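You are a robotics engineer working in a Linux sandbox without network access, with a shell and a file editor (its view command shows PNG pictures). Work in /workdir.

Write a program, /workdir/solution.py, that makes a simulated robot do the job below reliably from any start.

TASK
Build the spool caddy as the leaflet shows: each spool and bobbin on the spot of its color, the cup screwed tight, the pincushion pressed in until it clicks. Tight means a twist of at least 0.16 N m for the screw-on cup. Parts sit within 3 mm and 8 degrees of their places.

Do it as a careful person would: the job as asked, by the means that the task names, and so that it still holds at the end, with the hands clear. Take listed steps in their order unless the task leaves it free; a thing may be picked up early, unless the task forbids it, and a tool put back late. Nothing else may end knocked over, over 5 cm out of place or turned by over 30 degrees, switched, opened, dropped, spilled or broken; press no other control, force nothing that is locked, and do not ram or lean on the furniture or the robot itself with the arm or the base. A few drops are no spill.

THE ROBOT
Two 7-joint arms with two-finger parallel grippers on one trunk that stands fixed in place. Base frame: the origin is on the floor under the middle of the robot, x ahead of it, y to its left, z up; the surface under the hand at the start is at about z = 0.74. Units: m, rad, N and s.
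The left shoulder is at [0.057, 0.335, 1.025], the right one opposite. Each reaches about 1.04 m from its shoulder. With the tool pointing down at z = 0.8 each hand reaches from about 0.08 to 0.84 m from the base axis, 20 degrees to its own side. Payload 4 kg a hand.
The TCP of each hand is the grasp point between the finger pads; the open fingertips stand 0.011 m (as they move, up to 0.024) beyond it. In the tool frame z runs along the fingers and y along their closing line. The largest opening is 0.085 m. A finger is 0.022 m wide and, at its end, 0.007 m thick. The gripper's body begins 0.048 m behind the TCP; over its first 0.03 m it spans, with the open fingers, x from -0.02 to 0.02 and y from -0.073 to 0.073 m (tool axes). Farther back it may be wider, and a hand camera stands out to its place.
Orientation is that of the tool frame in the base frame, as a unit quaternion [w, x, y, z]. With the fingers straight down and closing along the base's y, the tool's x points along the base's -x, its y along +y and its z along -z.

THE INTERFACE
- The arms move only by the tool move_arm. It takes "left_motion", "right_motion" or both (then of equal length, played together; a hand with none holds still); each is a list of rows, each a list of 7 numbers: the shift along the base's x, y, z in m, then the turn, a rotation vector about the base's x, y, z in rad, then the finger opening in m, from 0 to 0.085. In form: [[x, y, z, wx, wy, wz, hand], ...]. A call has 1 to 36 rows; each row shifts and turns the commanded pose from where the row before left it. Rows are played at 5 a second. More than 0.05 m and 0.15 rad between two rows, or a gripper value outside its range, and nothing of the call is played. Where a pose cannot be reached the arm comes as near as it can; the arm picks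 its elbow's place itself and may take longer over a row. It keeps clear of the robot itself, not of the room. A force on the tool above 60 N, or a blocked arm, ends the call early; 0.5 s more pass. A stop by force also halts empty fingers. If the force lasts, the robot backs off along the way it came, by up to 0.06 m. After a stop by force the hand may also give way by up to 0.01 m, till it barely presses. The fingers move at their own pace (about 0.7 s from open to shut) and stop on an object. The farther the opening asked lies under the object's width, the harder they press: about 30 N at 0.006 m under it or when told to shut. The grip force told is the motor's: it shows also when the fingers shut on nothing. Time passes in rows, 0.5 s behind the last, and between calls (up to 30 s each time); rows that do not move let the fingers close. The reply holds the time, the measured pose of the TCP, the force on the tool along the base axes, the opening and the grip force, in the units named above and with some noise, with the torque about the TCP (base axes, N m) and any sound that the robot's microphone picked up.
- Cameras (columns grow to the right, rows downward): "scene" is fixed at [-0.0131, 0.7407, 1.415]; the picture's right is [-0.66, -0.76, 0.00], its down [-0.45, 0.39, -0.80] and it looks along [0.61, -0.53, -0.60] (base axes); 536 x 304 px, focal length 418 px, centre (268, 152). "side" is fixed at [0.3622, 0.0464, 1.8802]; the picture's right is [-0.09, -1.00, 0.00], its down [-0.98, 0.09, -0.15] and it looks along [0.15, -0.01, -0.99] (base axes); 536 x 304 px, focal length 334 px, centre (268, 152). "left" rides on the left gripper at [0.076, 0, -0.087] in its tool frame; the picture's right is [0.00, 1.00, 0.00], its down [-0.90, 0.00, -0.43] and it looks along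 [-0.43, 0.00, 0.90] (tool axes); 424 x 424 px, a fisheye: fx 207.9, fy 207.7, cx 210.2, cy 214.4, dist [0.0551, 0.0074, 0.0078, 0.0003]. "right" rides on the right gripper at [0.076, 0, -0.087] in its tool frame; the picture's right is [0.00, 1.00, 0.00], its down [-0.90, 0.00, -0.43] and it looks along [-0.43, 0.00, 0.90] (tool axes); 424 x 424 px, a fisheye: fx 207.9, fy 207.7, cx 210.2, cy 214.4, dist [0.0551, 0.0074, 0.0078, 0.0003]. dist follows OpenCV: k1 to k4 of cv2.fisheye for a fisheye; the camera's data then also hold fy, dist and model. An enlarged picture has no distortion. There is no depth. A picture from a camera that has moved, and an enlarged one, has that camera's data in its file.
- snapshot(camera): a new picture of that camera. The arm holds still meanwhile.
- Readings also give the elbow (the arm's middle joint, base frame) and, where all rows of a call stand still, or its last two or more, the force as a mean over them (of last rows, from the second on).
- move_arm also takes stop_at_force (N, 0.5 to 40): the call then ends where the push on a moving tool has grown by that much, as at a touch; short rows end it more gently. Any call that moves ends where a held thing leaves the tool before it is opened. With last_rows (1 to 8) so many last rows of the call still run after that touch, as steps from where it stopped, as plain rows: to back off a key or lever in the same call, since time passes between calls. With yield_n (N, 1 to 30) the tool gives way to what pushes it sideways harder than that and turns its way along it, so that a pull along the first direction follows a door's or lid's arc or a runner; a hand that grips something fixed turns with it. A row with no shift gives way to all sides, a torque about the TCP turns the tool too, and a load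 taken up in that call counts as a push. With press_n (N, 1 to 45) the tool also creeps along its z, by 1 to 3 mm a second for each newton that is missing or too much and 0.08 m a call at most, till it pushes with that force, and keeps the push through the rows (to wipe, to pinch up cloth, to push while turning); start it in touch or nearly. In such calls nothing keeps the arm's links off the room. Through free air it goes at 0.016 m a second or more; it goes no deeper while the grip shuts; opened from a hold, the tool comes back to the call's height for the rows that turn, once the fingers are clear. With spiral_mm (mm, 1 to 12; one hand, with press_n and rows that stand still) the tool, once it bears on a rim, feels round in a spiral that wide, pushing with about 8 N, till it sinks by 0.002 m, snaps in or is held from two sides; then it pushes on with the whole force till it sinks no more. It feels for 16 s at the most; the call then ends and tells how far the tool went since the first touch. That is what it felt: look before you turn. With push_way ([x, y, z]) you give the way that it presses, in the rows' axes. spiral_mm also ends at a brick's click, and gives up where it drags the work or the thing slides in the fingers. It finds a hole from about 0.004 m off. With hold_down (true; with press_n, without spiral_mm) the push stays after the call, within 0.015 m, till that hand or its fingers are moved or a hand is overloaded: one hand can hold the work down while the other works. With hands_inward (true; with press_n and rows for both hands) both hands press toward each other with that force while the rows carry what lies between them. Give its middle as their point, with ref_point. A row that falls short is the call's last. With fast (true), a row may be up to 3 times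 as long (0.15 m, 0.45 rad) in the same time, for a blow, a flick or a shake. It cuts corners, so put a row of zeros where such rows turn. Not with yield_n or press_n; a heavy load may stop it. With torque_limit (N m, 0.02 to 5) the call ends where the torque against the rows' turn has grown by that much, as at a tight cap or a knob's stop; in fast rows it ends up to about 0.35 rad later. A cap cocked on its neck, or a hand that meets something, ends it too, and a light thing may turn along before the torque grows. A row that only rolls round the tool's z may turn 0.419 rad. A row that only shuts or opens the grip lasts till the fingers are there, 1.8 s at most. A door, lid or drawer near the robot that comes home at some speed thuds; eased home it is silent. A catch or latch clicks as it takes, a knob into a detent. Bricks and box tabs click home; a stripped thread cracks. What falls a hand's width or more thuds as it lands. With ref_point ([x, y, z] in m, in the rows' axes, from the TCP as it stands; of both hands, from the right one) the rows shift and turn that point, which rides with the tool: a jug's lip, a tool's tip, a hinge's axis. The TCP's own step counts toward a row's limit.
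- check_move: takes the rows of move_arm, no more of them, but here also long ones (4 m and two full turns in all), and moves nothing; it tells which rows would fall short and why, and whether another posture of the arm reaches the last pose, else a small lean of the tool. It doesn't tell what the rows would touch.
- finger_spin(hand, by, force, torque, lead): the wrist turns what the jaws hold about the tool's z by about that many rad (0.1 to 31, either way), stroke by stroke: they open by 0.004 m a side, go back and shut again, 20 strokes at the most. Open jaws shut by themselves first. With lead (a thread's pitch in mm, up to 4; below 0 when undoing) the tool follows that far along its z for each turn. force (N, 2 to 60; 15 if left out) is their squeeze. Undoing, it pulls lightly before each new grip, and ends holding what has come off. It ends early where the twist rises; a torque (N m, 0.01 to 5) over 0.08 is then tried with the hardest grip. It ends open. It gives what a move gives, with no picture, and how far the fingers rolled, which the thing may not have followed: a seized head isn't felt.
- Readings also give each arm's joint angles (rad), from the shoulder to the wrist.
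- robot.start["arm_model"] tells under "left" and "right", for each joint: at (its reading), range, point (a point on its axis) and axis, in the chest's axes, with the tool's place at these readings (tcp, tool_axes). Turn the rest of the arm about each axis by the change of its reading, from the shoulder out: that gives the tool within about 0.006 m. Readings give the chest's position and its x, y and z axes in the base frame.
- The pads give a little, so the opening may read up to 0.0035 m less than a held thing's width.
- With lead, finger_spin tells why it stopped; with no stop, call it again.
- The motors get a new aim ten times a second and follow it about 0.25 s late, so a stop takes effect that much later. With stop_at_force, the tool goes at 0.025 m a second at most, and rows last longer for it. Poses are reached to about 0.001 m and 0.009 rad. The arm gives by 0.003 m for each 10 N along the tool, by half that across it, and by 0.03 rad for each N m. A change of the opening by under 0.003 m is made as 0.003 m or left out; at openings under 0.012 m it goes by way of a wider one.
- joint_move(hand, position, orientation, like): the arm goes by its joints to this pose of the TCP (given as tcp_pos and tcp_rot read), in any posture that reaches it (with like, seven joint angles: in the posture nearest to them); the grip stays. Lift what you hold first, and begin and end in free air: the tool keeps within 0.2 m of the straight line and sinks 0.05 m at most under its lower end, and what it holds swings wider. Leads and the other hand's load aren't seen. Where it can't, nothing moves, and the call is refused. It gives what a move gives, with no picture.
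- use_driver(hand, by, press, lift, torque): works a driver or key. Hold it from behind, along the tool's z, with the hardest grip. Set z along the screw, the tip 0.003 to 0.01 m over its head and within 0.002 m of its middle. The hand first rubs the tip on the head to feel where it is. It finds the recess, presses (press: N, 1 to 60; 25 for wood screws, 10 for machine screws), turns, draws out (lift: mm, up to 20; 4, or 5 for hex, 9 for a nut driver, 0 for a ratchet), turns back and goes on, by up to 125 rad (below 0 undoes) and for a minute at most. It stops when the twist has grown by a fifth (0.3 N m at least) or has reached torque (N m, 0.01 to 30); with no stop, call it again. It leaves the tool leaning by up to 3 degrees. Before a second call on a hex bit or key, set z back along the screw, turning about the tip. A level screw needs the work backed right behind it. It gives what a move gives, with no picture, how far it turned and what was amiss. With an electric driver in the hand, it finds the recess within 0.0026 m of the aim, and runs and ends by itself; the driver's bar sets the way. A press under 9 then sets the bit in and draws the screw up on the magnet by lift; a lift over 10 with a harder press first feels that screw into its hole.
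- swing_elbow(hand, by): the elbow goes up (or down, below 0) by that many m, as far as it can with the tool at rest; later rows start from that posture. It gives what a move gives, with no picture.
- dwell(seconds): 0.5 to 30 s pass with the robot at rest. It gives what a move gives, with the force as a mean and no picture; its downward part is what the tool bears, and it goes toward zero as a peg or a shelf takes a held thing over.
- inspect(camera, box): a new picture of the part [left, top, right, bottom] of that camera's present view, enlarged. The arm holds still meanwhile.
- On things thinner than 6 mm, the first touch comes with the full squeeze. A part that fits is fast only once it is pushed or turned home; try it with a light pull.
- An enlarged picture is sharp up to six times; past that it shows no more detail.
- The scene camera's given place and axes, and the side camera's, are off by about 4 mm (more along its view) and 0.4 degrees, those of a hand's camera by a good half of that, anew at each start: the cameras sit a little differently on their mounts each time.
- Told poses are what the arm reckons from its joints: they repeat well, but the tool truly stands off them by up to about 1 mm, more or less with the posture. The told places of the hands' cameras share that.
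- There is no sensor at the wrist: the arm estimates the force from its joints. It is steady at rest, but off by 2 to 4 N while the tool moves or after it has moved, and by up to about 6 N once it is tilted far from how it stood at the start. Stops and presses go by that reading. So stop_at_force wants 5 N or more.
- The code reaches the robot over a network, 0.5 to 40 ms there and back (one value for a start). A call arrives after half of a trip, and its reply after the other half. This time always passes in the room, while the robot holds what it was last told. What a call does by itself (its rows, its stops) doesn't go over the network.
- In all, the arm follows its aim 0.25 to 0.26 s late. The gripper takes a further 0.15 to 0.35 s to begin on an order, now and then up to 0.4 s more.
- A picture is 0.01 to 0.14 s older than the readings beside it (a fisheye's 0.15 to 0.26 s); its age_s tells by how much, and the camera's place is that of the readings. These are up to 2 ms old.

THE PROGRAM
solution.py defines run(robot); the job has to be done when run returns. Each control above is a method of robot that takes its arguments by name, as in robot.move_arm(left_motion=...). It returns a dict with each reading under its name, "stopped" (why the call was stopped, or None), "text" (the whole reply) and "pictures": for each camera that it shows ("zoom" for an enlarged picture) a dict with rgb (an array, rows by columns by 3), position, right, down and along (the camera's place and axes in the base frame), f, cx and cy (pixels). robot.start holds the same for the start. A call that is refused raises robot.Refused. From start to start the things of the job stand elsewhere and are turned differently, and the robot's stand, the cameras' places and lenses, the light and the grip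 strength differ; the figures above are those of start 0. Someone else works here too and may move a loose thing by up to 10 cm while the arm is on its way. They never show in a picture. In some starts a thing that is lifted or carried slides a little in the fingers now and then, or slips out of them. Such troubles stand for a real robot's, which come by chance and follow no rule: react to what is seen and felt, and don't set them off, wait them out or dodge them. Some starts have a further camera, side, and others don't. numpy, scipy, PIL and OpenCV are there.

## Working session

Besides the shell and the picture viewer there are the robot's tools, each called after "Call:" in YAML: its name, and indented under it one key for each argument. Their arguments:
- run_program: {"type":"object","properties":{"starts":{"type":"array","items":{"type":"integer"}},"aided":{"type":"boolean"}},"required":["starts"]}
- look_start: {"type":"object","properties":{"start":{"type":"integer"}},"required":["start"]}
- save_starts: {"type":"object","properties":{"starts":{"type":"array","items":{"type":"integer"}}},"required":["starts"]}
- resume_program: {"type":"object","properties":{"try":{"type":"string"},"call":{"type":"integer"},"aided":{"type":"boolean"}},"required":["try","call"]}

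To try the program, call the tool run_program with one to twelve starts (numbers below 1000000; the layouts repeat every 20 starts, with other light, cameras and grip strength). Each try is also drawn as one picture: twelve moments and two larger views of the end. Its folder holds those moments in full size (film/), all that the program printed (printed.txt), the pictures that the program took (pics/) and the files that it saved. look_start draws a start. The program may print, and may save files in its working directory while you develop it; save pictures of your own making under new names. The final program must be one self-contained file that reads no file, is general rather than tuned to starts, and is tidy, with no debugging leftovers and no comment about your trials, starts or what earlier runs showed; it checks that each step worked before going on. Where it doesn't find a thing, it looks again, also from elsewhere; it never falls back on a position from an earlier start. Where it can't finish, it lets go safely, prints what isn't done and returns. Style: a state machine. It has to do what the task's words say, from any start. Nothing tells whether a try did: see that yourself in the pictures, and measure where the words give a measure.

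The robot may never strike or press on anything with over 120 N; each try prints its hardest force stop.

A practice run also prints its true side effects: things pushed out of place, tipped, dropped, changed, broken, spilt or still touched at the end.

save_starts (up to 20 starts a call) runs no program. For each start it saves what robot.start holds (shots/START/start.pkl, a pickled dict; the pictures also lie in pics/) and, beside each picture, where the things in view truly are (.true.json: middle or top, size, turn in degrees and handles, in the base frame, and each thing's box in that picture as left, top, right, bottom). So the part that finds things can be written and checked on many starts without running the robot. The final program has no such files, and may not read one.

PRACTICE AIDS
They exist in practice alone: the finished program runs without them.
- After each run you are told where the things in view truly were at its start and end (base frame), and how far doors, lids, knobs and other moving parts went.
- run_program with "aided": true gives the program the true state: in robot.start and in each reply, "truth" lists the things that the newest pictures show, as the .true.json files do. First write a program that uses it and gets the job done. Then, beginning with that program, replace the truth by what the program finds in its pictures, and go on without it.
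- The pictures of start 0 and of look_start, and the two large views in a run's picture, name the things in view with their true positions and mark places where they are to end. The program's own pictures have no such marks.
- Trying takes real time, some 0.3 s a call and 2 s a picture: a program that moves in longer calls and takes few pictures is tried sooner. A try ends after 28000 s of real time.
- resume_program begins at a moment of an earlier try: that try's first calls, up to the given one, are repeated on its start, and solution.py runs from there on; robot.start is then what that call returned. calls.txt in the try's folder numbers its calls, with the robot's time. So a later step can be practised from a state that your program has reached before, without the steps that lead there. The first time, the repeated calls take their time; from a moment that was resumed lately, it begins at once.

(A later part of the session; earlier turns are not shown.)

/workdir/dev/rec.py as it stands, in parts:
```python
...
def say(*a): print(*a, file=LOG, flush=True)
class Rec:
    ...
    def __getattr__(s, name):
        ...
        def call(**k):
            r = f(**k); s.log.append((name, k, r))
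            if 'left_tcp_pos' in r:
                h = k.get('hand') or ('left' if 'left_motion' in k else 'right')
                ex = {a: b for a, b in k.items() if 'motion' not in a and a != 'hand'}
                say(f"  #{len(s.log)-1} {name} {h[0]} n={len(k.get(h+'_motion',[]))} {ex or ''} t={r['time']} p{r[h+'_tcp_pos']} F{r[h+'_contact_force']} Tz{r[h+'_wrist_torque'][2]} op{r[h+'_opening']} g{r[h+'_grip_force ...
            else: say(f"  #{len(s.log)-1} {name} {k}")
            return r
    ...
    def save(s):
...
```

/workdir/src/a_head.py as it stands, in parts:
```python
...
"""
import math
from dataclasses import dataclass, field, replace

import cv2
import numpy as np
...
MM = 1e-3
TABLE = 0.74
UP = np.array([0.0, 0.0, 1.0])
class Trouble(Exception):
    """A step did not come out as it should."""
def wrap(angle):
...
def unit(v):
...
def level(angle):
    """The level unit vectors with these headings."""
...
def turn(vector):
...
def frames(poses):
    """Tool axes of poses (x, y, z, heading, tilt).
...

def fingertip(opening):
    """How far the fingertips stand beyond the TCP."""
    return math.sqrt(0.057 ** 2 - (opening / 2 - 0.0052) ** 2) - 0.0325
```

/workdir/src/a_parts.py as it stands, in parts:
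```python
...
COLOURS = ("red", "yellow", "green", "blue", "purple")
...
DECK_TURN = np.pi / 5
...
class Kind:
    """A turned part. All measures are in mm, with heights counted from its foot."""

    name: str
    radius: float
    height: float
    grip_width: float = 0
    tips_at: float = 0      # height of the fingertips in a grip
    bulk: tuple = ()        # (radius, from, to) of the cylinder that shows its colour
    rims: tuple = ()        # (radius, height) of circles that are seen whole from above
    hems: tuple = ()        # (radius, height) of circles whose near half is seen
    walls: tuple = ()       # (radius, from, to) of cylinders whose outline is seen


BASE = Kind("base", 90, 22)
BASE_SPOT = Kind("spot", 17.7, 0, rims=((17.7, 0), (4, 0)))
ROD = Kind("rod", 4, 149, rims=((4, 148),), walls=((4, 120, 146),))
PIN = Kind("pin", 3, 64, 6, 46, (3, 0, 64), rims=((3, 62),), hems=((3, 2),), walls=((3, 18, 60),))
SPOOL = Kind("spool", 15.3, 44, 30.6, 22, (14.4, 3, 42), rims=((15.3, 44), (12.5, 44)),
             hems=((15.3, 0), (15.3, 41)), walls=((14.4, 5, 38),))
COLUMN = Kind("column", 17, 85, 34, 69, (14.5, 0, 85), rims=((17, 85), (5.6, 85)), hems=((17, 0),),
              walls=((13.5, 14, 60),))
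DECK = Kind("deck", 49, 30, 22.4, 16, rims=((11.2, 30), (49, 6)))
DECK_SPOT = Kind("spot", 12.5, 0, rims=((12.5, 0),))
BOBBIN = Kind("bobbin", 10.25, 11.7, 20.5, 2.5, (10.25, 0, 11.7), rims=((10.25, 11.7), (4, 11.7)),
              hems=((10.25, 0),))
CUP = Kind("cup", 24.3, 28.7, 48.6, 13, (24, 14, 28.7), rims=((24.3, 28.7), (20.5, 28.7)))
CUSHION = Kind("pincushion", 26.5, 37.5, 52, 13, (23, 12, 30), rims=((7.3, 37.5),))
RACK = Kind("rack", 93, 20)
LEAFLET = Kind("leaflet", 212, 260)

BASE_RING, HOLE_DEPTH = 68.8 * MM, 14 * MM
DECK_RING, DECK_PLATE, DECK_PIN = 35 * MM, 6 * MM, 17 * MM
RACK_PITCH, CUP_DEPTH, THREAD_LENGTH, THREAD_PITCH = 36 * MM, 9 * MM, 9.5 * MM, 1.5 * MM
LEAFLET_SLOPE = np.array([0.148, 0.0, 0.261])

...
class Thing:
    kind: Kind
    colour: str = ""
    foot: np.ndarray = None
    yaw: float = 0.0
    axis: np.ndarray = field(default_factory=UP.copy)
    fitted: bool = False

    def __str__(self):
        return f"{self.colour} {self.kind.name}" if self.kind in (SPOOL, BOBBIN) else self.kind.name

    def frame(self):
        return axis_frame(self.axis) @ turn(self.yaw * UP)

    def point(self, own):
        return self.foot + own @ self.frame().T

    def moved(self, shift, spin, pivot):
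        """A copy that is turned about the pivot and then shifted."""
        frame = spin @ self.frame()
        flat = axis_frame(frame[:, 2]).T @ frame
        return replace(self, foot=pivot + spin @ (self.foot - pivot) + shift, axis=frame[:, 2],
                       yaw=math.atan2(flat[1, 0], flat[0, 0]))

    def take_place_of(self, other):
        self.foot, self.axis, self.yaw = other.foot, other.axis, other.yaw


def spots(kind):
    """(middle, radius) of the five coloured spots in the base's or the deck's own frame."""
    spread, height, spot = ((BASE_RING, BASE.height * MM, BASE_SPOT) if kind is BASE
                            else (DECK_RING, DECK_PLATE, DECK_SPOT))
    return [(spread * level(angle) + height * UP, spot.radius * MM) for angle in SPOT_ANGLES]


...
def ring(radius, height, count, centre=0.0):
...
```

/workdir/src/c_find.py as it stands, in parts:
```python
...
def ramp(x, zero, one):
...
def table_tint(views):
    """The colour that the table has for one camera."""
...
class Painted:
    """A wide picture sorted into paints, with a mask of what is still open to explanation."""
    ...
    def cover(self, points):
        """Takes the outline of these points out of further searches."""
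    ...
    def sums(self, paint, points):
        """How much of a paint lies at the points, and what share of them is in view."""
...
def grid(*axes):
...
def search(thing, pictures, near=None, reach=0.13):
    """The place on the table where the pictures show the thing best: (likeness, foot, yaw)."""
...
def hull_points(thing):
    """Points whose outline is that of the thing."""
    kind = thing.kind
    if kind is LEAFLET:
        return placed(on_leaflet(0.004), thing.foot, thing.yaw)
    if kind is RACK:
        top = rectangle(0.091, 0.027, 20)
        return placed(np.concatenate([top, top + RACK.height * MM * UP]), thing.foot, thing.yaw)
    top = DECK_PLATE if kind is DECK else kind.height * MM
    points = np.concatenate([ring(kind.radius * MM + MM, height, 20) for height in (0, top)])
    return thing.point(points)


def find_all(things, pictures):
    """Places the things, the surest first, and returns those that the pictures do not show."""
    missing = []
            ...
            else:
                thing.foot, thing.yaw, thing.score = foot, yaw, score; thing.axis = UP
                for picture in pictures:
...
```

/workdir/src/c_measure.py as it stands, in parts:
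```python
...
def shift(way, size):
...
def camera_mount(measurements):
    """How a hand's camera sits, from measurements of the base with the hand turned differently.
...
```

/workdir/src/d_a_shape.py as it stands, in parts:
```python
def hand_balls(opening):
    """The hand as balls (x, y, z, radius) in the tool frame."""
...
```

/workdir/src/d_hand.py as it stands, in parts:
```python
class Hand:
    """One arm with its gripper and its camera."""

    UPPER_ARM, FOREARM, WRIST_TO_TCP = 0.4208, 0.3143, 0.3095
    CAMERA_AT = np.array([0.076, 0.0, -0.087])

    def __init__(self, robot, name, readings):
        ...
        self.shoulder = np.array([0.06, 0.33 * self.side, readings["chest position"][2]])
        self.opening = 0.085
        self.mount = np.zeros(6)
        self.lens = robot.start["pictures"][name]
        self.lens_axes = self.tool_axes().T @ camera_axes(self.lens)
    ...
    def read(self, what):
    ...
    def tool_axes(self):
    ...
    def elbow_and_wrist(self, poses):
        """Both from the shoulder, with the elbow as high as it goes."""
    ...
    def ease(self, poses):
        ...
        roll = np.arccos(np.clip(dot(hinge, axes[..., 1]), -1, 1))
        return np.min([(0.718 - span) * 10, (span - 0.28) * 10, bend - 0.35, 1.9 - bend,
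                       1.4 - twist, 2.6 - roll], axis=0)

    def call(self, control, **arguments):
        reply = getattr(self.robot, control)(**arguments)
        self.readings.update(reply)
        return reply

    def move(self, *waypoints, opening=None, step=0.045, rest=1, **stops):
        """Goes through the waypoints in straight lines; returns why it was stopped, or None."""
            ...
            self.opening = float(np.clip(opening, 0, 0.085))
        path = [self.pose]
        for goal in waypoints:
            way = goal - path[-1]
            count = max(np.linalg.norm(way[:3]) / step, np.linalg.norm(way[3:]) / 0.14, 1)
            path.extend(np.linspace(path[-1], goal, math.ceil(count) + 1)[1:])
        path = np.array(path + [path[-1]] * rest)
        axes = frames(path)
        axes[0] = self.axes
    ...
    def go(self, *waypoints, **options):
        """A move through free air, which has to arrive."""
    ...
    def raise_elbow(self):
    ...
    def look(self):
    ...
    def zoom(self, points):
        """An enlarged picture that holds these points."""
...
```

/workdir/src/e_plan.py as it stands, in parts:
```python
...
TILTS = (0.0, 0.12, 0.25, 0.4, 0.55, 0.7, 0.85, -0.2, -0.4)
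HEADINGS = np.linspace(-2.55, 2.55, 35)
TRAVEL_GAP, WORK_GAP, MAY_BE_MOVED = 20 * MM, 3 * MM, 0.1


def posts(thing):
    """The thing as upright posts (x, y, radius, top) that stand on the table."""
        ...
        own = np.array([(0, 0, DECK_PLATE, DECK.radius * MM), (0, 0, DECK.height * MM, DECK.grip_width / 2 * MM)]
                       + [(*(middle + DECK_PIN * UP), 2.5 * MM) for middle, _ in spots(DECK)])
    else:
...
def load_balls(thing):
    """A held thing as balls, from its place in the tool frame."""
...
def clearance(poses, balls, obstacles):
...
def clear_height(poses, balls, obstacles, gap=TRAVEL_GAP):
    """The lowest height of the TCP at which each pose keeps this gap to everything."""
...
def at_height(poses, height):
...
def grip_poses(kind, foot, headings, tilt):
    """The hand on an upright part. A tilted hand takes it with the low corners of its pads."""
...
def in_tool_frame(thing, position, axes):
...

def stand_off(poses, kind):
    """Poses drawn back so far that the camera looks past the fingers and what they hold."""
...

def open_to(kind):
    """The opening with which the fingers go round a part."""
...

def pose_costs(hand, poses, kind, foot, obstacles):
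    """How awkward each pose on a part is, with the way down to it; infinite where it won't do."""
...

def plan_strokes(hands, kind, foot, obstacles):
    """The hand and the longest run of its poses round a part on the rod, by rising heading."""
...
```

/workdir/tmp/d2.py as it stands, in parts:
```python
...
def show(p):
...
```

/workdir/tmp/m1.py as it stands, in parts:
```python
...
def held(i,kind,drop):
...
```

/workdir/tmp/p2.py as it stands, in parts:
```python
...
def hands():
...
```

View /workdir/tmp/a.png

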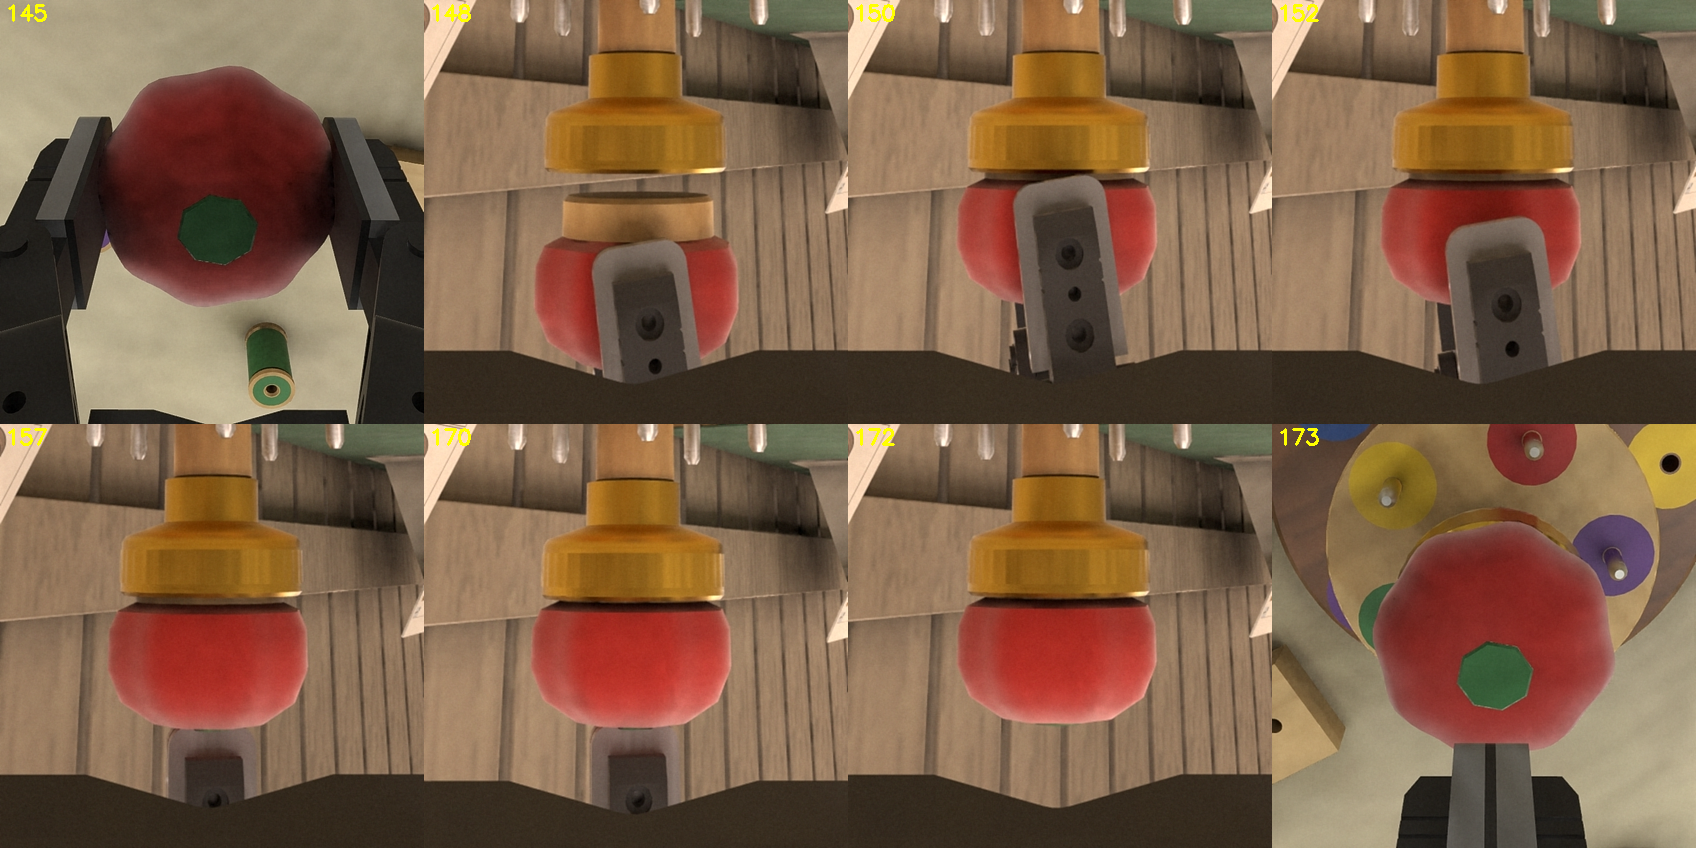

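```bash
cd /workdir && python3 - <<'E'
import re
def sub(path,a,b,n=1):
    s=open(path).read(); assert s.count(a)>=1,(path,a); open(path,'w').write(s.replace(a,b) if n==0 else s.replace(a,b,n))
sub('src/a_head.py','import math\n','import math\nfrom collections import Counter\n')
sub('src/a_head.py','from dataclasses import dataclass, field, replace\n','from dataclasses import dataclass, field, replace\nfrom enum import Enum, auto\n')
sub('src/c_find.py',"thing.foot, thing.yaw, thing.score = foot, yaw, score; thing.axis = UP","thing.foot, thing.yaw, thing.axis = foot, yaw, UP")
sub('src/a_parts.py','''    tips_at: float = 0      # height of the fingertips in a grip
''','''    tips_at: float = 0      # height of the fingertips in a grip
    entry: float = 0        # how far above its seat it meets what takes it
    proud: float = 0        # how far above its seat it rests when it is only put on
''')
s=open('src/a_parts.py').read()
i=s.index('BASE = Kind'); j=s.index('RACK = Kind')
s=s[:i]+'''BASE = Kind("base", 90, 22)
HOLE = Kind("hole", 17.7, 0, rims=((17.7, 0), (4, 0)))
ROD = Kind("rod", 4, 149, rims=((4, 148), (3, 149)), walls=((4, 138, 147),))
PIN = Kind("pin", 3, 64, 6, 46, 14, 0, (3, 0, 64), rims=((3, 62), (1.8, 64)), hems=((3, 2),), walls=((3, 18, 60),))
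SPOOL = Kind("spool", 15.3, 44, 30.6, 22, 50, 0, (14.4, 3, 42), rims=((15.3, 44), (12.5, 44)),
             hems=((15.3, 0), (15.3, 41)), walls=((14.4, 5, 38),))
COLUMN = Kind("column", 17, 85, 34, 69, 127, 0, (14.5, 0, 85), rims=((17, 85), (4.7, 85)), hems=((17, 0),),
              walls=((13.5, 14, 60),))
DECK = Kind("deck", 49, 30, 22.4, 16, 42, 0, rims=((11.2, 30), (49, 6)))
BOBBIN = Kind("bobbin", 10.25, 11.7, 20.5, 2.5, 17, 0, (10.25, 0, 11.7), rims=((10.25, 11.7), (4, 11.7)),
              hems=((10.25, 0),))
CUP = Kind("cup", 24.3, 28.7, 48.6, 13, 12, 9.5, (24, 14, 28.7), rims=((24.3, 28.7), (20.5, 28.7)))
CUSHION = Kind("pincushion", 26.5, 37.5, 52, 13, 9, 1.5, (23, 12, 30), rims=((7.3, 37.5),))
'''+s[j:]
s=s.replace('''BASE_RING, HOLE_DEPTH = 68.8 * MM, 14 * MM
DECK_RING, DECK_PLATE, DECK_PIN = 35 * MM, 6 * MM, 17 * MM
RACK_PITCH, CUP_DEPTH, THREAD_LENGTH, THREAD_PITCH = 36 * MM, 9 * MM, 9.5 * MM, 1.5 * MM
''','''BASE_RING, BASE_SPOT = 68.8 * MM, HOLE.radius * MM
DECK_RING, DECK_SPOT, DECK_PLATE = 35 * MM, 12.5 * MM, 6 * MM
RACK_PITCH, THREAD_PITCH = 36 * MM, 1.5 * MM
''').replace("spot.radius * MM) for angle","spot) for angle")
open('src/a_parts.py','w').write(s)
sub('src/e_plan.py','middle + DECK_PIN * UP','middle + BOBBIN.entry * MM * UP')

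# hand: load, balls, reach
sub('src/d_hand.py','''        self.opening = 0.085
''','''        self.opening = 0.085
        self.load = None    # the held part in the tool frame
''')
sub('src/d_hand.py','''        return np.min([(0.718 - span) * 10, (span - 0.28) * 10, bend - 0.35, 1.9 - bend,
                       1.4 - twist, 2.6 - roll], axis=0)
''','''        across = np.minimum(self.side * poses[..., 1], self.side * (wrist + self.shoulder)[..., 1])
        return np.min([(self.SPAN - span) * 10, (span - 0.28) * 10, (across + 0.3) * 10, bend - 0.35,
                       1.9 - bend, 1.4 - twist, 2.6 - roll], axis=0)

    def within_reach(self, poses):
        """The poses, drawn in towards the shoulder as far as they have to be."""
        wrist = self.elbow_and_wrist(poses)[1]
        out = np.linalg.norm(wrist[..., :2], axis=-1, keepdims=True)
        excess = np.maximum(out - np.sqrt(self.SPAN ** 2 - wrist[..., 2:] ** 2), 0)
        return poses - excess / out * np.concatenate([wrist[..., :2], 0 * wrist], -1)

    def balls(self):
        balls = hand_balls(max(self.opening, float(self.read("opening"))))
        return balls if self.load is None else np.vstack([balls, load_balls(self.load)])

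    def grips(self, kind):
        return abs(self.read("opening") - kind.grip_width * MM) < 3.5 * MM and self.read("grip_force") > 8

    def holding(self):
        """The held part as it stands now."""
        return self.load.moved(self.read("tcp_pos"), self.tool_axes(), np.zeros(3))

    def load_tilt(self):
        """The tilt of the hand at which the held part is upright."""
        return math.atan2(self.load.axis[0], -self.load.axis[2])

    def poses_for(self, foot, headings):
        """The poses in which the held part stands upright on this place."""
        poses = np.zeros(np.shape(headings) + (5,))
        poses[..., 3], poses[..., 4] = headings, self.load_tilt()
        poses[..., :3] = foot - frames(poses) @ self.load.foot
        return poses
''')
sub('src/d_hand.py','UPPER_ARM, FOREARM, WRIST_TO_TCP = 0.4208, 0.3143, 0.3095','UPPER_ARM, FOREARM, SPAN, WRIST_TO_TCP = 0.4208, 0.3143, 0.718, 0.3095')

s=open('src/e_plan.py').read()
i=s.index('def stand_off'); j=s.index('def open_to')
s=s[:i]+s[j:]
i=s.index('def pose_costs')
s=s[:i]+'''def above(poses, balls, obstacles):
    """The poses, raised until the hand is free to travel."""
    return at_height(poses, np.maximum(clear_height(poses, balls, obstacles), poses[..., 2] + LIFT))


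def pose_costs(hand, poses, kind, foot, obstacles):
    """How awkward each pose on a part is, with the way down to it; infinite where it won't do."""
    costs = np.full(len(poses), np.inf)
    usable = hand.ease(poses) > 0
    poses, balls = poses[usable], hand_balls(open_to(kind))
    if not len(poses):
        return costs
    near = np.vstack([obstacles[np.linalg.norm(obstacles[:, :2] - foot[:2], axis=1) < 0.35], NOTHING])
    gap = clearance(poses, balls, np.vstack([near[near[:, 3] > foot[2] + 2 * MM], NOTHING]))
    gap[clear_height(poses, balls, near, MM) > poses[:, 2]] = 0
    raised = at_height(poses, np.maximum(above(poses, balls, near)[:, 2], poses[:, 2] + kind.entry * MM + TRAVEL_GAP))
    ease = np.minimum(hand.ease(poses), hand.ease(raised))
    costs[usable] = np.where((ease > 0) & (gap > WORK_GAP),
                             ramp(ease, 0.7, 0) ** 2 + 3 * ramp(gap, 18 * MM, 0) ** 2 + 1.2 * np.abs(poses[:, 4])
                             + 0.03 * np.abs(poses[:, 3] - hand.bearing(foot)), np.inf)
    return costs


def crossing(hand, goal, obstacles):
    """The lowest way over everything to a pose; the hand straightens up for it where it has to."""
    start, balls = hand.pose, hand.balls()
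    upright = np.array([1, 1, 1, 1, 0])
    for corners in ([start, goal], [start, start * upright, goal * upright, goal]):
        line = straight = through(corners, 0.015, 0.14)
        for _ in range(2):
            needed = clear_height(line, balls, obstacles)
            if (line[:, 2] < needed).any():
                line = at_height(straight, np.maximum(straight[:, 2], needed.max()))
            line = hand.within_reach(line)
        if hand.ease(line).min() > -0.1:
            break
    return line


def viewpoint(hand, pose, thing, obstacles):
    """A place over the pose from which the camera sees the thing at a slant, past the fingers."""
    balls = hand.balls()
    poses = above(pose - np.arange(0, 0.15, 0.015)[:, None] * [*level(pose[3]), 0, 0], balls, obstacles)
    poses[:, 2] = np.maximum.accumulate(poses[:, 2])
    costs = np.linspace(0, 0.3, len(poses)) + 20 * np.maximum(-hand.ease(poses), 0)
    balls = balls[balls[:, 2] > -0.045]
    for i, axes in enumerate(frames(poses)):
        sights = (hull_points(thing) - poses[i, :3]) @ axes - hand.CAMERA_AT
        to_balls = balls[:, :3] - hand.CAMERA_AT
        beside = np.linalg.norm(np.cross(unit(sights)[:, None], to_balls), axis=-1) - balls[:, 3]
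        slant = np.linalg.norm((axes @ unit(sights.mean(0)))[:2])
        costs[i] += 3 * ramp(beside.min(1), 6 * MM, 0).mean() + ramp(slant, 0.28, 0.1)
    return poses[np.argmin(costs)]


@dataclass
class Plan:
    hand: Hand
    pick: np.ndarray
    cost: float


def plan_transfer(hands, thing, goal, obstacles):
    """The least awkward grip with which one hand takes the thing to the goal's place, or None."""
    kind, options = thing.kind, []
    for hand in hands:
        for tilt in TILTS:
            picks = grip_poses(kind, thing.foot, hand.bearing(thing.foot) + HEADINGS, tilt)
            puts = grip_poses(kind, goal.foot, hand.bearing(goal.foot) + HEADINGS, tilt)
            costs = pose_costs(hand, picks, kind, thing.foot, obstacles)[:, None]
            if np.isfinite(costs).any():
                costs = (costs + pose_costs(hand, puts, kind, goal.foot, obstacles)
                         + turning_costs(thing, goal, puts[:, 3] - picks[:, 3:4])).min(1)
                options.append(Plan(hand, picks[np.argmin(costs)], costs.min()))
    return min((plan for plan in options if np.isfinite(plan.cost)), key=lambda plan: plan.cost, default=None)


def turning_costs(thing, goal, turns):
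    return 0.03 * np.abs(turns) + 0.8 * np.abs(wrap(thing.yaw + turns - goal.yaw)) * (thing.kind is DECK)


def plan_put(hand, goal, obstacles):
    """The least awkward pose in which the held part stands on the goal's place, or None."""
    puts = hand.poses_for(goal.foot, hand.bearing(goal.foot) + np.linspace(*HEADINGS[[0, -1]], 171))
    costs = (pose_costs(hand, puts, goal.kind, goal.foot, obstacles)
             + turning_costs(hand.holding(), goal, puts[:, 3] - hand.pose[3]))
    return puts[np.argmin(costs)] if np.isfinite(costs.min()) else None


'''+s[s.index('def plan_strokes'):]
s=s.replace("TRAVEL_GAP, WORK_GAP, MAY_BE_MOVED = 20 * MM, 3 * MM, 0.1\n","TRAVEL_GAP, WORK_GAP, LIFT, MAY_BE_MOVED = 20 * MM, 3 * MM, 70 * MM, 0.1\nNOTHING = np.array([9, 9, 0, 0])\n")
open('src/e_plan.py','w').write(s)

sub('src/d_hand.py','''        path = [self.pose]
        for goal in waypoints:
            way = goal - path[-1]
            count = max(np.linalg.norm(way[:3]) / step, np.linalg.norm(way[3:]) / 0.14, 1)
            path.extend(np.linspace(path[-1], goal, math.ceil(count) + 1)[1:])
        path = np.array(path + [path[-1]] * rest)
''','''        path = through([self.pose, *waypoints, *[waypoints[-1]] * rest], step, 0.14)
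''')
sub('src/a_head.py','''def fingertip(''','''def through(corners, step, angle):
    """Poses along straight lines through these poses, at most so far apart."""
    path = [corners[0]]
    for corner in corners[1:]:
        way = corner - path[-1]
        count = max(np.linalg.norm(way[:3]) / step, np.linalg.norm(way[3:]) / angle, 1)
        path.extend(np.linspace(path[-1], corner, math.ceil(count) + 1)[1:])
    return np.array(path)


def fingertip(''')
sub('src/c_find.py','''    top = DECK_PLATE if kind is DECK else kind.height * MM
    points = np.concatenate([ring(kind.radius * MM + MM, height, 20) for height in (0, top)])
    return thing.point(points)
''','''    heights = {DECK: (0, DECK_PLATE), ROD: np.array(ROD.walls[0][1:]) * MM}.get(kind, (0, kind.height * MM))
    return thing.point(np.concatenate([ring(kind.radius * MM + MM, height, 20) for height in heights]))


def is_gone(thing, pictures):
    """Whether the pictures show bare table where the thing should stand."""
    points = hull_points(thing)
    inside = points.mean(0) + (points - points.mean(0)) * (0.5 if thing.kind.bulk else 0.8)
    bare, seen = sum(picture.sums("table", inside) for picture in pictures)
    return (seen > 0.6 and bare > (0.6 if thing.kind.bulk else 0.15) * seen
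            and search(thing, pictures, thing.foot, 0.01)[0] < 0.2)
''')
E
cat > src/f_scene.py <<'E'
# ---------------------------------------------------------------- the map of the table

class Scene:
    """Where everything stands, and where each part belongs. A thing without a foot is lost."""

    def __init__(self):
        self.leaflet, self.base, self.rack = Thing(LEAFLET), Thing(BASE), Thing(RACK)
        self.column, self.deck = Thing(COLUMN, "walnut"), Thing(DECK)
        self.cup, self.cushion = Thing(CUP, "yellow"), Thing(CUSHION, "red")
        self.pins, self.spools, self.bobbins = ([Thing(kind, colour) for colour in COLOURS]
                                                for kind in (PIN, SPOOL, BOBBIN))
        self.steps = [self.pins, self.spools, [self.column], [self.deck], self.bobbins, [self.cup], [self.cushion]]
        self.parts = [part for step in self.steps for part in step]
        self.things = [self.leaflet, self.base, self.rack, *self.parts]
        self.slots = {pin: np.array([(i - 2) * RACK_PITCH, 0, (RACK.height - PIN.entry) * MM])
                      for i, pin in enumerate(self.pins)}

    def standing(self):
        return [thing for thing in self.things if thing.foot is not None]

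    def on_table(self):
        """The things that stand on the table by themselves."""
        return [thing for thing in self.things if not thing.fitted and thing not in self.slots]

    def seat(self, part):
        """The part as it stands in the finished caddy."""
        kind = part.kind
        if kind in (PIN, SPOOL, BOBBIN):
            carrier = self.deck if kind is BOBBIN else self.base
            foot = carrier.point(spots(carrier.kind)[COLOURS.index(part.colour)][0])
        else:
            stack = [BASE, COLUMN, DECK, CUP, CUSHION]
            foot = self.base.foot + sum(below.height for below in stack[:stack.index(kind)]) * MM * UP
        sunk = kind.entry * MM if kind in (PIN, CUSHION) else 0
        return replace(part, foot=foot - sunk * UP, axis=UP, yaw=self.base.yaw + DECK_TURN)

    def landmark(self, part):
        """What the part is aimed at."""
        if part.kind is PIN:
            return Thing(HOLE, foot=self.seat(part).foot + PIN.entry * MM * UP)
        if part.kind is SPOOL:
            return self.seat(self.pins[self.spools.index(part)])
        return {BOBBIN: self.deck, CUSHION: self.cup}.get(part.kind) or Thing(ROD, foot=self.base.foot)

    def move_base(self, to):
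        """Takes the base to a new place on the map, with all that is on it."""
        foot, spin = self.base.foot, turn(wrap(to.yaw - self.base.yaw) * UP)
        for thing in self.things:
            if thing.fitted or thing is self.base:
                thing.take_place_of(thing.moved((to.foot - foot) * [1, 1, 0], spin, foot))

    def lose(self, thing):
        """Marks what has to be looked for again."""
        thing = self.rack if thing in self.slots else self.base if thing.fitted else thing
        thing.doubted = True

    def update(self, pictures):
        """Looks for all that is lost, doubted or gone, and returns what the pictures do not show."""
        wanted = {thing: replace(thing) for thing in self.on_table()
                  if not thing.held and (thing.foot is None or thing.doubted or is_gone(thing, pictures))}
        for thing in self.standing():
            if thing not in wanted and not (self.base in wanted and thing.fitted) and thing.kind is not PIN:
                for picture in pictures:
                    picture.cover(hull_points(thing))
        missing = find_all(list(wanted.values()), pictures)
        for thing, found in wanted.items():
            if found in missing:
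                continue
            thing.doubted = False
            if thing is self.rack and thing.foot is not None:
                found.yaw = thing.yaw + wrap(2 * (found.yaw - thing.yaw)) / 2
            if thing is self.base and thing.foot is not None:
                self.move_base(found)
            thing.take_place_of(found)
        if self.rack.foot is not None:
            for pin, slot in self.slots.items():
                pin.foot, pin.axis = self.rack.point(slot), UP
        return [thing for thing, found in wanted.items() if found in missing]

    def obstacles(self, but=None, margin=0.0):
        """Posts for everything else; those of loose things are widened by the margin."""
        return np.vstack([NOTHING] + [posts(thing) + [0, 0, 0 if thing.fitted or thing is self.leaflet else margin, 0]
                                      for thing in self.standing() if thing is not but and not thing.held])

    def free_place(self, part):
        """The part on a clear patch of table that both hands reach."""
        places = grid(np.arange(0.38, 0.62, 0.02), np.arange(-0.3, 0.31, 0.02), [TABLE])
        obstacles = self.obstacles(part)
        room = (np.linalg.norm(places[:, None, :2] - obstacles[:, :2], axis=-1) - obstacles[:, 2]).min(1)
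        best = np.argmax(np.minimum(room, 0.09 + part.kind.radius * MM) - 0.1 * np.abs(places[:, 1]))
        return replace(part, foot=places[best], axis=UP)


E
python3 - <<'E'
p='/workdir/src/a_parts.py'; s=open(p).read()
s=s.replace("    fitted: bool = False\n","    fitted: bool = False    # it is on the caddy\n    held: bool = False\n    doubted: bool = False   # it has to be looked for again\n"); open(p,'w').write(s)
E
cat > src/g_job.py <<'E'
# ---------------------------------------------------------------- the job

PARK = np.array([0.42, 0.45, 1.08, 0.0, 0.25])
LOOKOUTS = ([PARK, (0.52, 0.1, 1.08, 0, 0.3), (0.72, 0.38, 1.08, 0, 0.3)],
            [(0.38, 0.2, 1.05, 1.2, 0), (0.66, 0.08, 1.08, -0.6, 0.35), (0.58, 0.5, 1.05, 0.9, 0.1)])
X, Y = np.eye(3)[:2]
TOUCH, TIGHT, HARDEST_PUSH = 8, 0.25, 52
CLEAR_ENOUGH = 0.3
PATIENCE = 6


class State(Enum):
    SURVEY = auto()
    CALIBRATE = auto()
    CHOOSE = auto()
    APPROACH = auto()
    GRIP = auto()
    AIM = auto()
    INSERT = auto()
    SET_DOWN = auto()
    CHECK = auto()
    TURN_DECK = auto()
    SCREW = auto()
    PRESS = auto()
    RECOVER = auto()
    FINISH = auto()
    DONE = auto()


class Job:
    """The state machine: each state is a method that returns the next state."""

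    def __init__(self, robot):
        readings = dict(robot.start)
        self.robot, self.scene = robot, Scene()
        self.hands = [Hand(robot, name, readings) for name in ("left", "right")]
        self.hand, self.part = self.hands[0], None
        self.pick = self.put = self.mouth = None
        self.tints, self.calibrated = {}, False
        self.done, self.failures, self.misses = set(), Counter(), 0

    def run(self):
        state = State.SURVEY
        while state is not State.DONE:
            try:
                state = getattr(self, state.name.lower())()
            except (Trouble, self.robot.Refused) as trouble:
                print(f"{state.name.lower()} ({self.part or 'table'}): {trouble}")
                self.failures[self.part] += 1
                state = State.DONE if state is State.FINISH else State.RECOVER
                if self.failures[self.part] > PATIENCE + 3:
                    state = State.DONE
        undone = [str(part) for part in self.scene.parts if part not in self.done]
        print("Not done: " + ", ".join(undone) if undone else "The caddy is built.")

    # ------------------------------------------------------------ moves and looks

    def obstacles(self, margin=0.0):
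        return self.scene.obstacles(margin=margin)

    def rise(self):
        """Straight up, gently at first, until the hand is free to travel."""
        hand = self.hand
        top = above(hand.pose, hand.balls(), self.obstacles())
        hand.go(*[at_height(top, hand.pose[2] + gain * MM) for gain in (4, 10, 20, 35)], hand.within_reach(top))

    def travel(self, goal, opening=None, margin=MAY_BE_MOVED):
        hand = self.hand
        if opening is not None:
            hand.opening = opening
        way = crossing(hand, goal, self.obstacles(margin))
        lengths = np.linalg.norm(np.diff(way, axis=0) / [0.04, 0.04, 0.04, 0.13, 0.13], axis=1).cumsum()
        rows = [way[min(np.searchsorted(lengths, length), len(way) - 1)] for length in np.arange(1, lengths[-1])]
        first, last = ([corner] * 2 if np.abs(corner - end).max() > 5 * MM else []
                       for corner, end in ((way[0], hand.pose), (way[-1], goal)))
        hand.go(*first, *rows, *last, goal, rest=2)

    def use(self, hand):
        """Changes hands, with the other one out of the way."""
        if hand is not self.hand:
            self.park()
            self.hand = hand

    def park(self):
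        hand = self.hand
        place = PARK * [1, hand.side, 1, 1, 1]
        if np.abs(hand.pose - place).max() > 0.02:
            self.travel(place, None if hand.load else 0.085)
            hand.raise_elbow()

    def painted(self, view, hand):
        picture = Painted(view, self.tints[hand])
        if hand.load:
            picture.cover(hull_points(hand.load.moved(view.tool_place, view.tool_axes, np.zeros(3))))
        return picture

    def glance(self):
        """Checks in a wide picture that the things near the hand still stand where the map has them."""
        hand = self.hand
        picture = self.painted(hand.look(), hand)
        for thing in self.scene.on_table():
            if (thing.foot is not None and not thing.held and thing.kind is not LEAFLET
                    and np.linalg.norm((thing.foot - hand.pose[:3])[:2]) < 0.25 and is_gone(thing, [picture])):
                self.scene.lose(thing)
                raise Trouble(f"the {thing} is no longer where it was")

    def look_at(self, thing, pose, opening=None, margin=MAY_BE_MOVED):
        if opening is not None:
            self.hand.opening = opening
        self.travel(viewpoint(self.hand, pose, thing, self.obstacles()), margin=margin)

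    def locate(self, thing, doubt, height_doubt=0.4):
        """Measures a thing that is expected within about 2.5 times the doubt (mm) of its place."""
        kind, pivot = thing.kind, None
        freedoms = [shift(X, doubt), shift(Y, doubt)]
        if kind is PIN:
            pivot = thing.foot + PIN.entry / 2 * MM * UP
            freedoms += [spin(X, 0.035), spin(Y, 0.035)]
        elif kind in (BASE, DECK):
            freedoms.append(spin(UP, 0.015 * doubt))
        points = hull_points(thing)
        view = self.hand.zoom(np.concatenate([points + 2 * doubt * MM * way for way in (X, Y, -X, -Y)]))
        found = measure(view, thing, freedoms + [shift(UP, height_doubt)], len(freedoms), pivot)
        if found.quality < CLEAR_ENOUGH:
            raise Trouble(f"the {thing} does not show where it was expected")
        return found

    def measure_load(self):
        """Measures how the part sits between the fingers."""
        hand = self.hand
        held, at, (x, y, z) = hand.holding(), hand.read("tcp_pos"), hand.tool_axes().T
        freedoms = [shift(held.axis, 4), shift(np.cross(y, held.axis), 1),
                    spin(UP, 0.02) if held.kind is DECK else spin(y, 0.03), shift(y, 0.2)]
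        points = hull_points(held)
        view = hand.zoom(np.concatenate([points + 3 * MM * held.axis, points - 8 * MM * held.axis]))
        found = measure(view, held, freedoms, 3, at + 0.012 * z)
        if found.quality < CLEAR_ENOUGH:
            raise Trouble(f"the {held} does not show between the fingers")
        hand.load = in_tool_frame(found.thing, at, hand.tool_axes())

    def lower(self, pose):
        """Straight down on to a part with open fingers."""
        if self.hand.move(pose, stop_at_force=TOUCH):
            raise Trouble("the fingers met something on their way down")

    def shut(self, kind):
        self.hand.move(self.hand.pose, opening=0, rest=0)
        if not self.hand.grips(kind):
            raise Trouble(f"the fingers did not close on the {kind.name}")

    def release(self):
        hand, part = self.hand, self.part
        part.take_place_of(replace(hand.holding(), axis=UP))
        part.held, hand.load = False, None
        hand.move(hand.pose, opening=open_to(part.kind), rest=0)

    # ------------------------------------------------------------ states

    def survey(self):
        """Maps the table with both hand cameras, and looks from further places for what is missing."""
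        views = {hand: [] for hand in self.hands}
        for hand in self.hands:
            self.use(hand)
            self.park()
        for lookouts in LOOKOUTS:
            for hand in self.hands:
                self.use(hand)
                for pose in lookouts:
                    self.travel(np.array(pose) * [1, hand.side, 1, hand.side, 1])
                    views[hand].append(hand.look())
                self.tints.setdefault(hand, table_tint(views[hand]))
            missing = self.scene.update([self.painted(view, hand) for hand in self.hands for view in views[hand]])
            if not missing:
                break
        for hand in self.hands:
            if hand.load:
                self.use(hand)
                return State.AIM
        if self.scene.base.foot is None:
            raise Trouble("the base is nowhere to be seen")
        return State.CHOOSE if self.calibrated else State.CALIBRATE

    def calibrate(self):
        """Finds how each camera sits on its hand, by looking at the base with the hand turned three ways."""
        base = self.scene.base
        for hand in self.hands[::-1]:
            self.use(hand)
            bearing, distance = hand.bearing(base.foot), np.linalg.norm((base.foot - hand.shoulder)[:2])
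            x, y, _ = hand.shoulder + np.clip(distance, 0.42, 0.6) * level(bearing)
            measurements = []
            for height, heading in ((1.04, -1.6), (0.97, 0), (1.04, 1.6)):
                self.travel(np.array([x, y, height, bearing + heading, 0]))
                try:
                    measurements.append(self.locate(base, 4, 2))
                except Trouble:
                    self.scene.lose(base)
                    raise
            hand.mount, found = camera_mount(measurements)
            self.scene.move_base(found)
        self.calibrated = True
        return State.CHOOSE

    def choose(self):
        """Takes up the next part in the leaflet's order and plans the grip on it."""
        scene = self.scene
        step = next((step for step in scene.steps if not self.done.issuperset(step)), [])
        parts = [part for part in step if part not in self.done and self.failures[part] < PATIENCE]
        if not parts:
            return State.FINISH
        for part in parts:
            self.part, self.misses = part, 0
            if part.fitted:
                self.put = plan_strokes(self.hands, part.kind, part.foot, scene.obstacles(part))
                return State.CHECK
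            if part.foot is not None and not part.doubted:
                plan = plan_transfer(self.hands, part, scene.seat(part), scene.obstacles(part))
                if plan is None and part.kind is not PIN:
                    plan = plan_transfer(self.hands, part, scene.free_place(part), scene.obstacles(part))
                if plan:
                    self.use(plan.hand)
                    self.pick = plan.pick
                    return State.APPROACH
        raise Trouble("it is not in sight or not in reach")

    def approach(self):
        part = self.part
        self.look_at(part, self.pick, open_to(part.kind))
        self.glance()
        try:
            found = self.locate(part, 4).thing
        except Trouble:
            self.scene.lose(part)
            raise
        at_grip = found.point(part.kind.tips_at * MM * UP)
        part.foot, part.yaw = np.array([*at_grip[:2], part.foot[2]]), found.yaw
        return State.GRIP

    def grip(self):
        hand, part = self.hand, self.part
        pose = grip_poses(part.kind, part.foot, *self.pick[3:])
        self.travel(above(pose, hand.balls(), self.obstacles()), margin=0)
        self.lower(pose)
        self.shut(part.kind)
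        load = in_tool_frame(part, hand.read("tcp_pos"), hand.tool_axes())
        hand.load, part.held = replace(load, foot=load.foot * [1, 0, 1], axis=unit(load.axis * [1, 0, 1])), True
        self.scene.slots.pop(part, None)
        self.rise()
        return State.AIM

    def aim(self):
        """Carries the part over its seat, and measures both the part and the seat."""
        hand, part, scene = self.hand, self.part, self.scene
        self.put = plan_put(hand, scene.seat(part), self.obstacles())
        if self.put is None or self.failures[part] >= PATIENCE:
            return State.SET_DOWN
        mark = scene.landmark(part)
        self.look_at(mark, self.put, margin=0 if self.misses else MAY_BE_MOVED)
        if not hand.grips(part.kind):
            raise Trouble("it has left the fingers")
        self.glance()
        self.measure_load()
        found = self.locate(mark, 0.8 if mark.kind is PIN else 2).thing
        if mark is scene.deck:
            scene.deck.foot, scene.deck.yaw = np.array([*found.foot[:2], mark.foot[2]]), found.yaw
        elif mark.kind is not PIN:
            scene.move_base(replace(scene.base, foot=scene.base.foot + found.foot - mark.foot))
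        self.mouth = scene.seat(part).foot + part.kind.entry * MM * UP
        if mark.kind is PIN:
            self.mouth[:2] = found.point(PIN.height * MM * UP)[:2]
        return State.INSERT

    def insert(self):
        """Lowers the part into its seat with a force stop, and lets go only if it went all the way."""
        hand, part, kind = self.hand, self.part, self.part.kind
        rest = self.scene.seat(part).foot + kind.proud * MM * UP
        mouth = self.mouth + (self.misses > 1) * MM * level(2.4 * self.misses)

        def pose(foot):
            return hand.poses_for(foot, self.put[3])

        over = pose(mouth + TRAVEL_GAP * UP)
        self.travel(at_height(over, max(over[2], clear_height(over, hand.balls(), self.obstacles()))), margin=0)
        if not hand.move(pose(mouth + 4 * MM * UP), stop_at_force=TOUCH):
            error = (mouth - hand.holding().foot) * [1, 1, 0]
            engaged = mouth + min(rest[2] - mouth[2] + 2 * MM, 0) * 0.25 * UP
            hand.move(*[pose(foot + error) for foot in (mouth + 2 * MM * UP, engaged, rest - 1.5 * MM * UP)],
                      step=4 * MM, stop_at_force=TOUCH)
        if not hand.grips(kind):
            raise Trouble("it has left the fingers")
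        if hand.holding().foot[2] - rest[2] > min(2.5 * MM, 0.6 * (mouth[2] - rest[2])):
            self.rise()
            self.misses += 1
            if self.misses % 4 == 0:
                raise Trouble("it does not go into its seat")
            return State.AIM
        self.release()
        part.foot, part.fitted = rest, True
        self.rise()
        return State.CHECK

    def set_down(self):
        """Stands the held part on a clear patch of the table, to be taken afresh."""
        hand, part = self.hand, self.part
        goal = self.scene.free_place(part)
        pose = plan_put(hand, goal, self.obstacles())
        if pose is None:
            pose = hand.poses_for(goal.foot, hand.bearing(goal.foot))
        self.travel(above(pose, hand.balls(), self.obstacles()))
        self.glance()
        hand.move(at_height(pose, pose[2] - 3 * MM), stop_at_force=TOUCH)
        self.release()
        part.foot[2] = TABLE
        self.rise()
        return State.CHOOSE

    def check(self):
        """Looks whether the part stays in its seat."""
        part = self.part
        self.look_at(part, grip_poses(part.kind, part.foot, *self.put[3:]), margin=0)
        found = self.locate(part, 1, 1.5).thing
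        if np.linalg.norm(found.foot - part.foot) > 3 * MM:
            raise Trouble("it does not sit in its place")
        if part.kind is DECK:
            part.yaw = found.yaw
            if abs(wrap(part.yaw - self.scene.seat(part).yaw)) > 0.04:
                return State.TURN_DECK
        if part.kind in (CUP, CUSHION):
            return State.SCREW if part.kind is CUP else State.PRESS
        self.done.add(part)
        return State.CHOOSE

    def take_hold(self, part):
        """Lowers the open hand round a part on the rod. Returns the headings through which it can turn."""
        hand, poses = plan_strokes(self.hands, part.kind, part.foot, self.scene.obstacles(part))
        self.use(hand)
        self.put = poses[len(poses) // 2]
        self.look_at(part, self.put, open_to(part.kind))
        found = self.locate(part, 1.5).thing
        self.scene.move_base(replace(self.scene.base, foot=self.scene.base.foot + found.foot - part.foot))
        self.put = grip_poses(part.kind, part.foot, *self.put[3:])
        self.travel(above(self.put, hand.balls(), self.obstacles()), margin=0)
        self.lower(self.put)
        return poses[0, 3], poses[-1, 3]

    def swing(self, part, heading, sink=0.0, angle=0.13, **options):
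        """Turns the hand about the rod to a heading."""
        hand = self.hand
        count = math.ceil(abs(heading - hand.pose[3]) / angle) + 2
        poses = grip_poses(part.kind, part.foot, np.linspace(hand.pose[3], heading, count), self.put[4])
        poses[:, 2] -= np.linspace(0, sink, count)
        return hand.move(*poses[1:], **options)

    def turn_deck(self):
        """Turns the deck by its hub until its colours lie as in the leaflet."""
        hand, deck = self.hand, self.part
        low, high = self.take_hold(deck)
        hand = self.hand
        angle = np.clip(wrap(self.scene.seat(deck).yaw - deck.yaw), low - high, high - low)
        self.swing(deck, (low + high - angle) / 2)
        self.shut(DECK)
        self.swing(deck, (low + high + angle) / 2)
        hand.move(hand.pose, opening=open_to(DECK), rest=0)
        deck.yaw += angle
        self.put = hand.pose
        self.rise()
        self.failures[deck] += 0.5
        return State.CHECK if self.failures[deck] < PATIENCE else State.FINISH

    def screw(self):
        """Screws the cup down, stroke by stroke, until the twist rises twice in a row."""
        cup, seat = self.part, self.scene.seat(self.part)
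        low, high = self.take_hold(cup)
        hand, turned, stalls = self.hand, 0.0, 0
        while stalls < 2:
            if turned > 3 * np.pi * CUP.proud * MM / THREAD_PITCH:
                raise Trouble("it does not come tight")
            self.swing(cup, high)
            self.shut(CUP)
            stopped = self.swing(cup, low, (high - low) / 2 / np.pi * THREAD_PITCH, 0.05 if stalls else 0.13,
                                 torque_limit=TIGHT)
            angle = high - hand.pose[3]
            hand.move(hand.pose, opening=open_to(CUP), rest=0)
            turned += angle
            cup.foot[2] = max(cup.foot[2] - angle / 2 / np.pi * THREAD_PITCH, seat.foot[2])
            stalls = (stalls + 1 if angle < 0.5 else 1) if stopped else 0
        self.put, cup.foot = hand.pose, seat.foot
        self.rise()
        self.look_at(cup, self.put, margin=0)
        found = self.locate(cup, 0.5, 3).thing
        if found.foot[2] - seat.foot[2] > 2 * MM:
            cup.foot[2] = found.foot[2]
            raise Trouble("it binds before it is down")
        self.done.add(cup)
        return State.CHOOSE

    def press(self):
        """Presses on the pincushion with the shut fingertips, harder and harder until it clicks."""
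        hand, cushion = self.hand, self.part
        pose = np.array([0, 0, 0, *self.put[3:]])
        x, _, z = frames(pose).T
        pose[:3] = cushion.point(CUSHION.height * MM * UP) - fingertip(0) * z + np.clip(60 * pose[4], -8, 8) * MM * x
        self.travel(at_height(pose, pose[2] + 0.03), opening=0, margin=0)
        idle = hand.read("contact_force")[2]
        hand.move(at_height(pose, pose[2] - 4 * MM), stop_at_force=TOUCH)
        for _ in range(25):
            if hand.readings.get("heard") or hand.read("contact_force")[2] - idle > HARDEST_PUSH:
                break
            hand.move(at_height(hand.pose, hand.pose[2] - 2.5 * MM))
        clicked = hand.readings.get("heard")
        hand.move(at_height(pose, pose[2] + 0.01), step=0.01)
        self.rise()
        if not clicked:
            raise Trouble("no click was heard")
        cushion.foot = self.scene.seat(cushion).foot
        self.done.add(cushion)
        return State.CHOOSE

    def recover(self):
        """Gets the hand clear, with the part if it still holds it, and has the table surveyed again."""
        hand, part = self.hand, self.part
        if hand.load and not hand.grips(part.kind):
            hand.load, part.held, part.foot = None, False, None
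        if not hand.load:
            hand.move(hand.pose, opening=max(hand.opening, open_to(part.kind) if part else 0), rest=0)
        if clear_height(hand.pose, hand.balls(), self.obstacles()) > hand.pose[2]:
            self.rise()
        return State.SURVEY if self.failures[part] <= PATIENCE else State.FINISH

    def finish(self):
        if self.hand.load:
            self.set_down()
        self.park()
        return State.DONE


def run(robot):
    Job(robot).run()
E
python3 - <<'E'
def sub(path,a,b):
    s=open(path).read(); assert s.count(a)>=1,(path,a); open(path,'w').write(s.replace(a,b,1))
sub('/workdir/src/d_hand.py','''        self.readings.update(reply)
''','''        self.readings.update(reply, heard=reply.get("heard"))
''')
sub('/workdir/src/g_job.py','''    def painted(self, view, hand):
        picture = Painted(view, self.tints[hand])
        if hand.load:
            picture.cover(hull_points(hand.load.moved(view.tool_place, view.tool_axes, np.zeros(3))))
        return picture
''','''    def painted(self, view, hand):
        picture = Painted(view, self.tints[hand])
        if hand.load:
            axes = view.told_axes @ hand.lens_axes.T
            picture.cover(hull_points(hand.load.moved(view.told_place - axes @ hand.CAMERA_AT, axes, np.zeros(3))))
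        return picture
''')
E
cat > dev/tail.py <<'E'
_run=run
def run(robot):
    rec=Rec(robot); job=Job(rec); MEAS=[]; g=globals()
    _measure=g['measure']; _print=print
    def measure(view,thing,freedoms,searched,pivot=None):
        m=_measure(view,thing,freedoms,searched,pivot); t=m.thing
        d=lambda t:(t.kind.name,t.colour,t.foot.copy(),t.yaw,t.axis.copy())
        MEAS.append(dict(call=len(rec.log)-1,state=job.state,hand=job.hand.name,mount=job.hand.mount.copy(),guess=d(thing),found=d(t),quality=m.quality,freedoms=np.array(freedoms),searched=searched,pivot=pivot))
        say(f"    M {thing} q={m.quality:.2f} d={np.round((t.foot-thing.foot)*1000,1).tolist()} at={np.round(t.foot,4).tolist()} ax={np.round(t.axis[:2],3).tolist()} dyaw={wrap(t.yaw-thing.yaw):.3f}")
        return m
    g['measure']=measure
    g['print']=lambda *a:(_print(*a),say('!!',*a))
    def traced(name,f):
        def call():
            job.state=name; h=job.hand
            say(f"== {name} {job.part} {h.name}"+(f" load z={h.holding().foot[2]:.4f}" if h.load else ''))
            r=f()
            if name=='calibrate': say('   mounts',[np.round(x.mount*1000,1).tolist() for x in job.hands],job.scene.base.foot,job.scene.base.yaw)
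            if name=='survey': say('   map',[(str(t),None if t.foot is None else np.round(t.foot[:2],3).tolist()) for t in job.scene.on_table()])
            return r
        return call
    for s in State:
        n=s.name.lower()
        if n!='done': setattr(job,n,traced(n,getattr(job,n)))
    _release=job.release
    def release():
        say(f"    R {job.part} dz={(job.hand.holding().foot-job.scene.seat(job.part).foot)*1000}") if job.scene.deck.foot is not None else 0
        _release()
    job.release=release
    try: job.run()
    except Exception: say(traceback.format_exc()); raise
    finally:
        rec.save(); pickle.dump(MEAS,open('meas.pkl','wb'))
E
cat > build.sh <<'E'
#!/bin/sh
# usage: build.sh [dev]
cd /workdir; export LC_ALL=C
if [ "$1" = dev ]; then cat src/*.py dev/rec.py dev/tail.py > solution.py; else cat src/*.py > solution.py; fi
python3 -m py_compile solution.py && rm -rf __pycache__
E
chmod +x build.sh; ./build.sh dev; LC_ALL=C ls src; python3 -m pyflakes solution.py 2>&1 | head
```

```text
a_head.py
a_parts.py
b_view.py
c_find.py
c_measure.py
d_a_shape.py
d_hand.py
e_plan.py
f_scene.py
g_job.py
python3.13: No module named pyflakes
```

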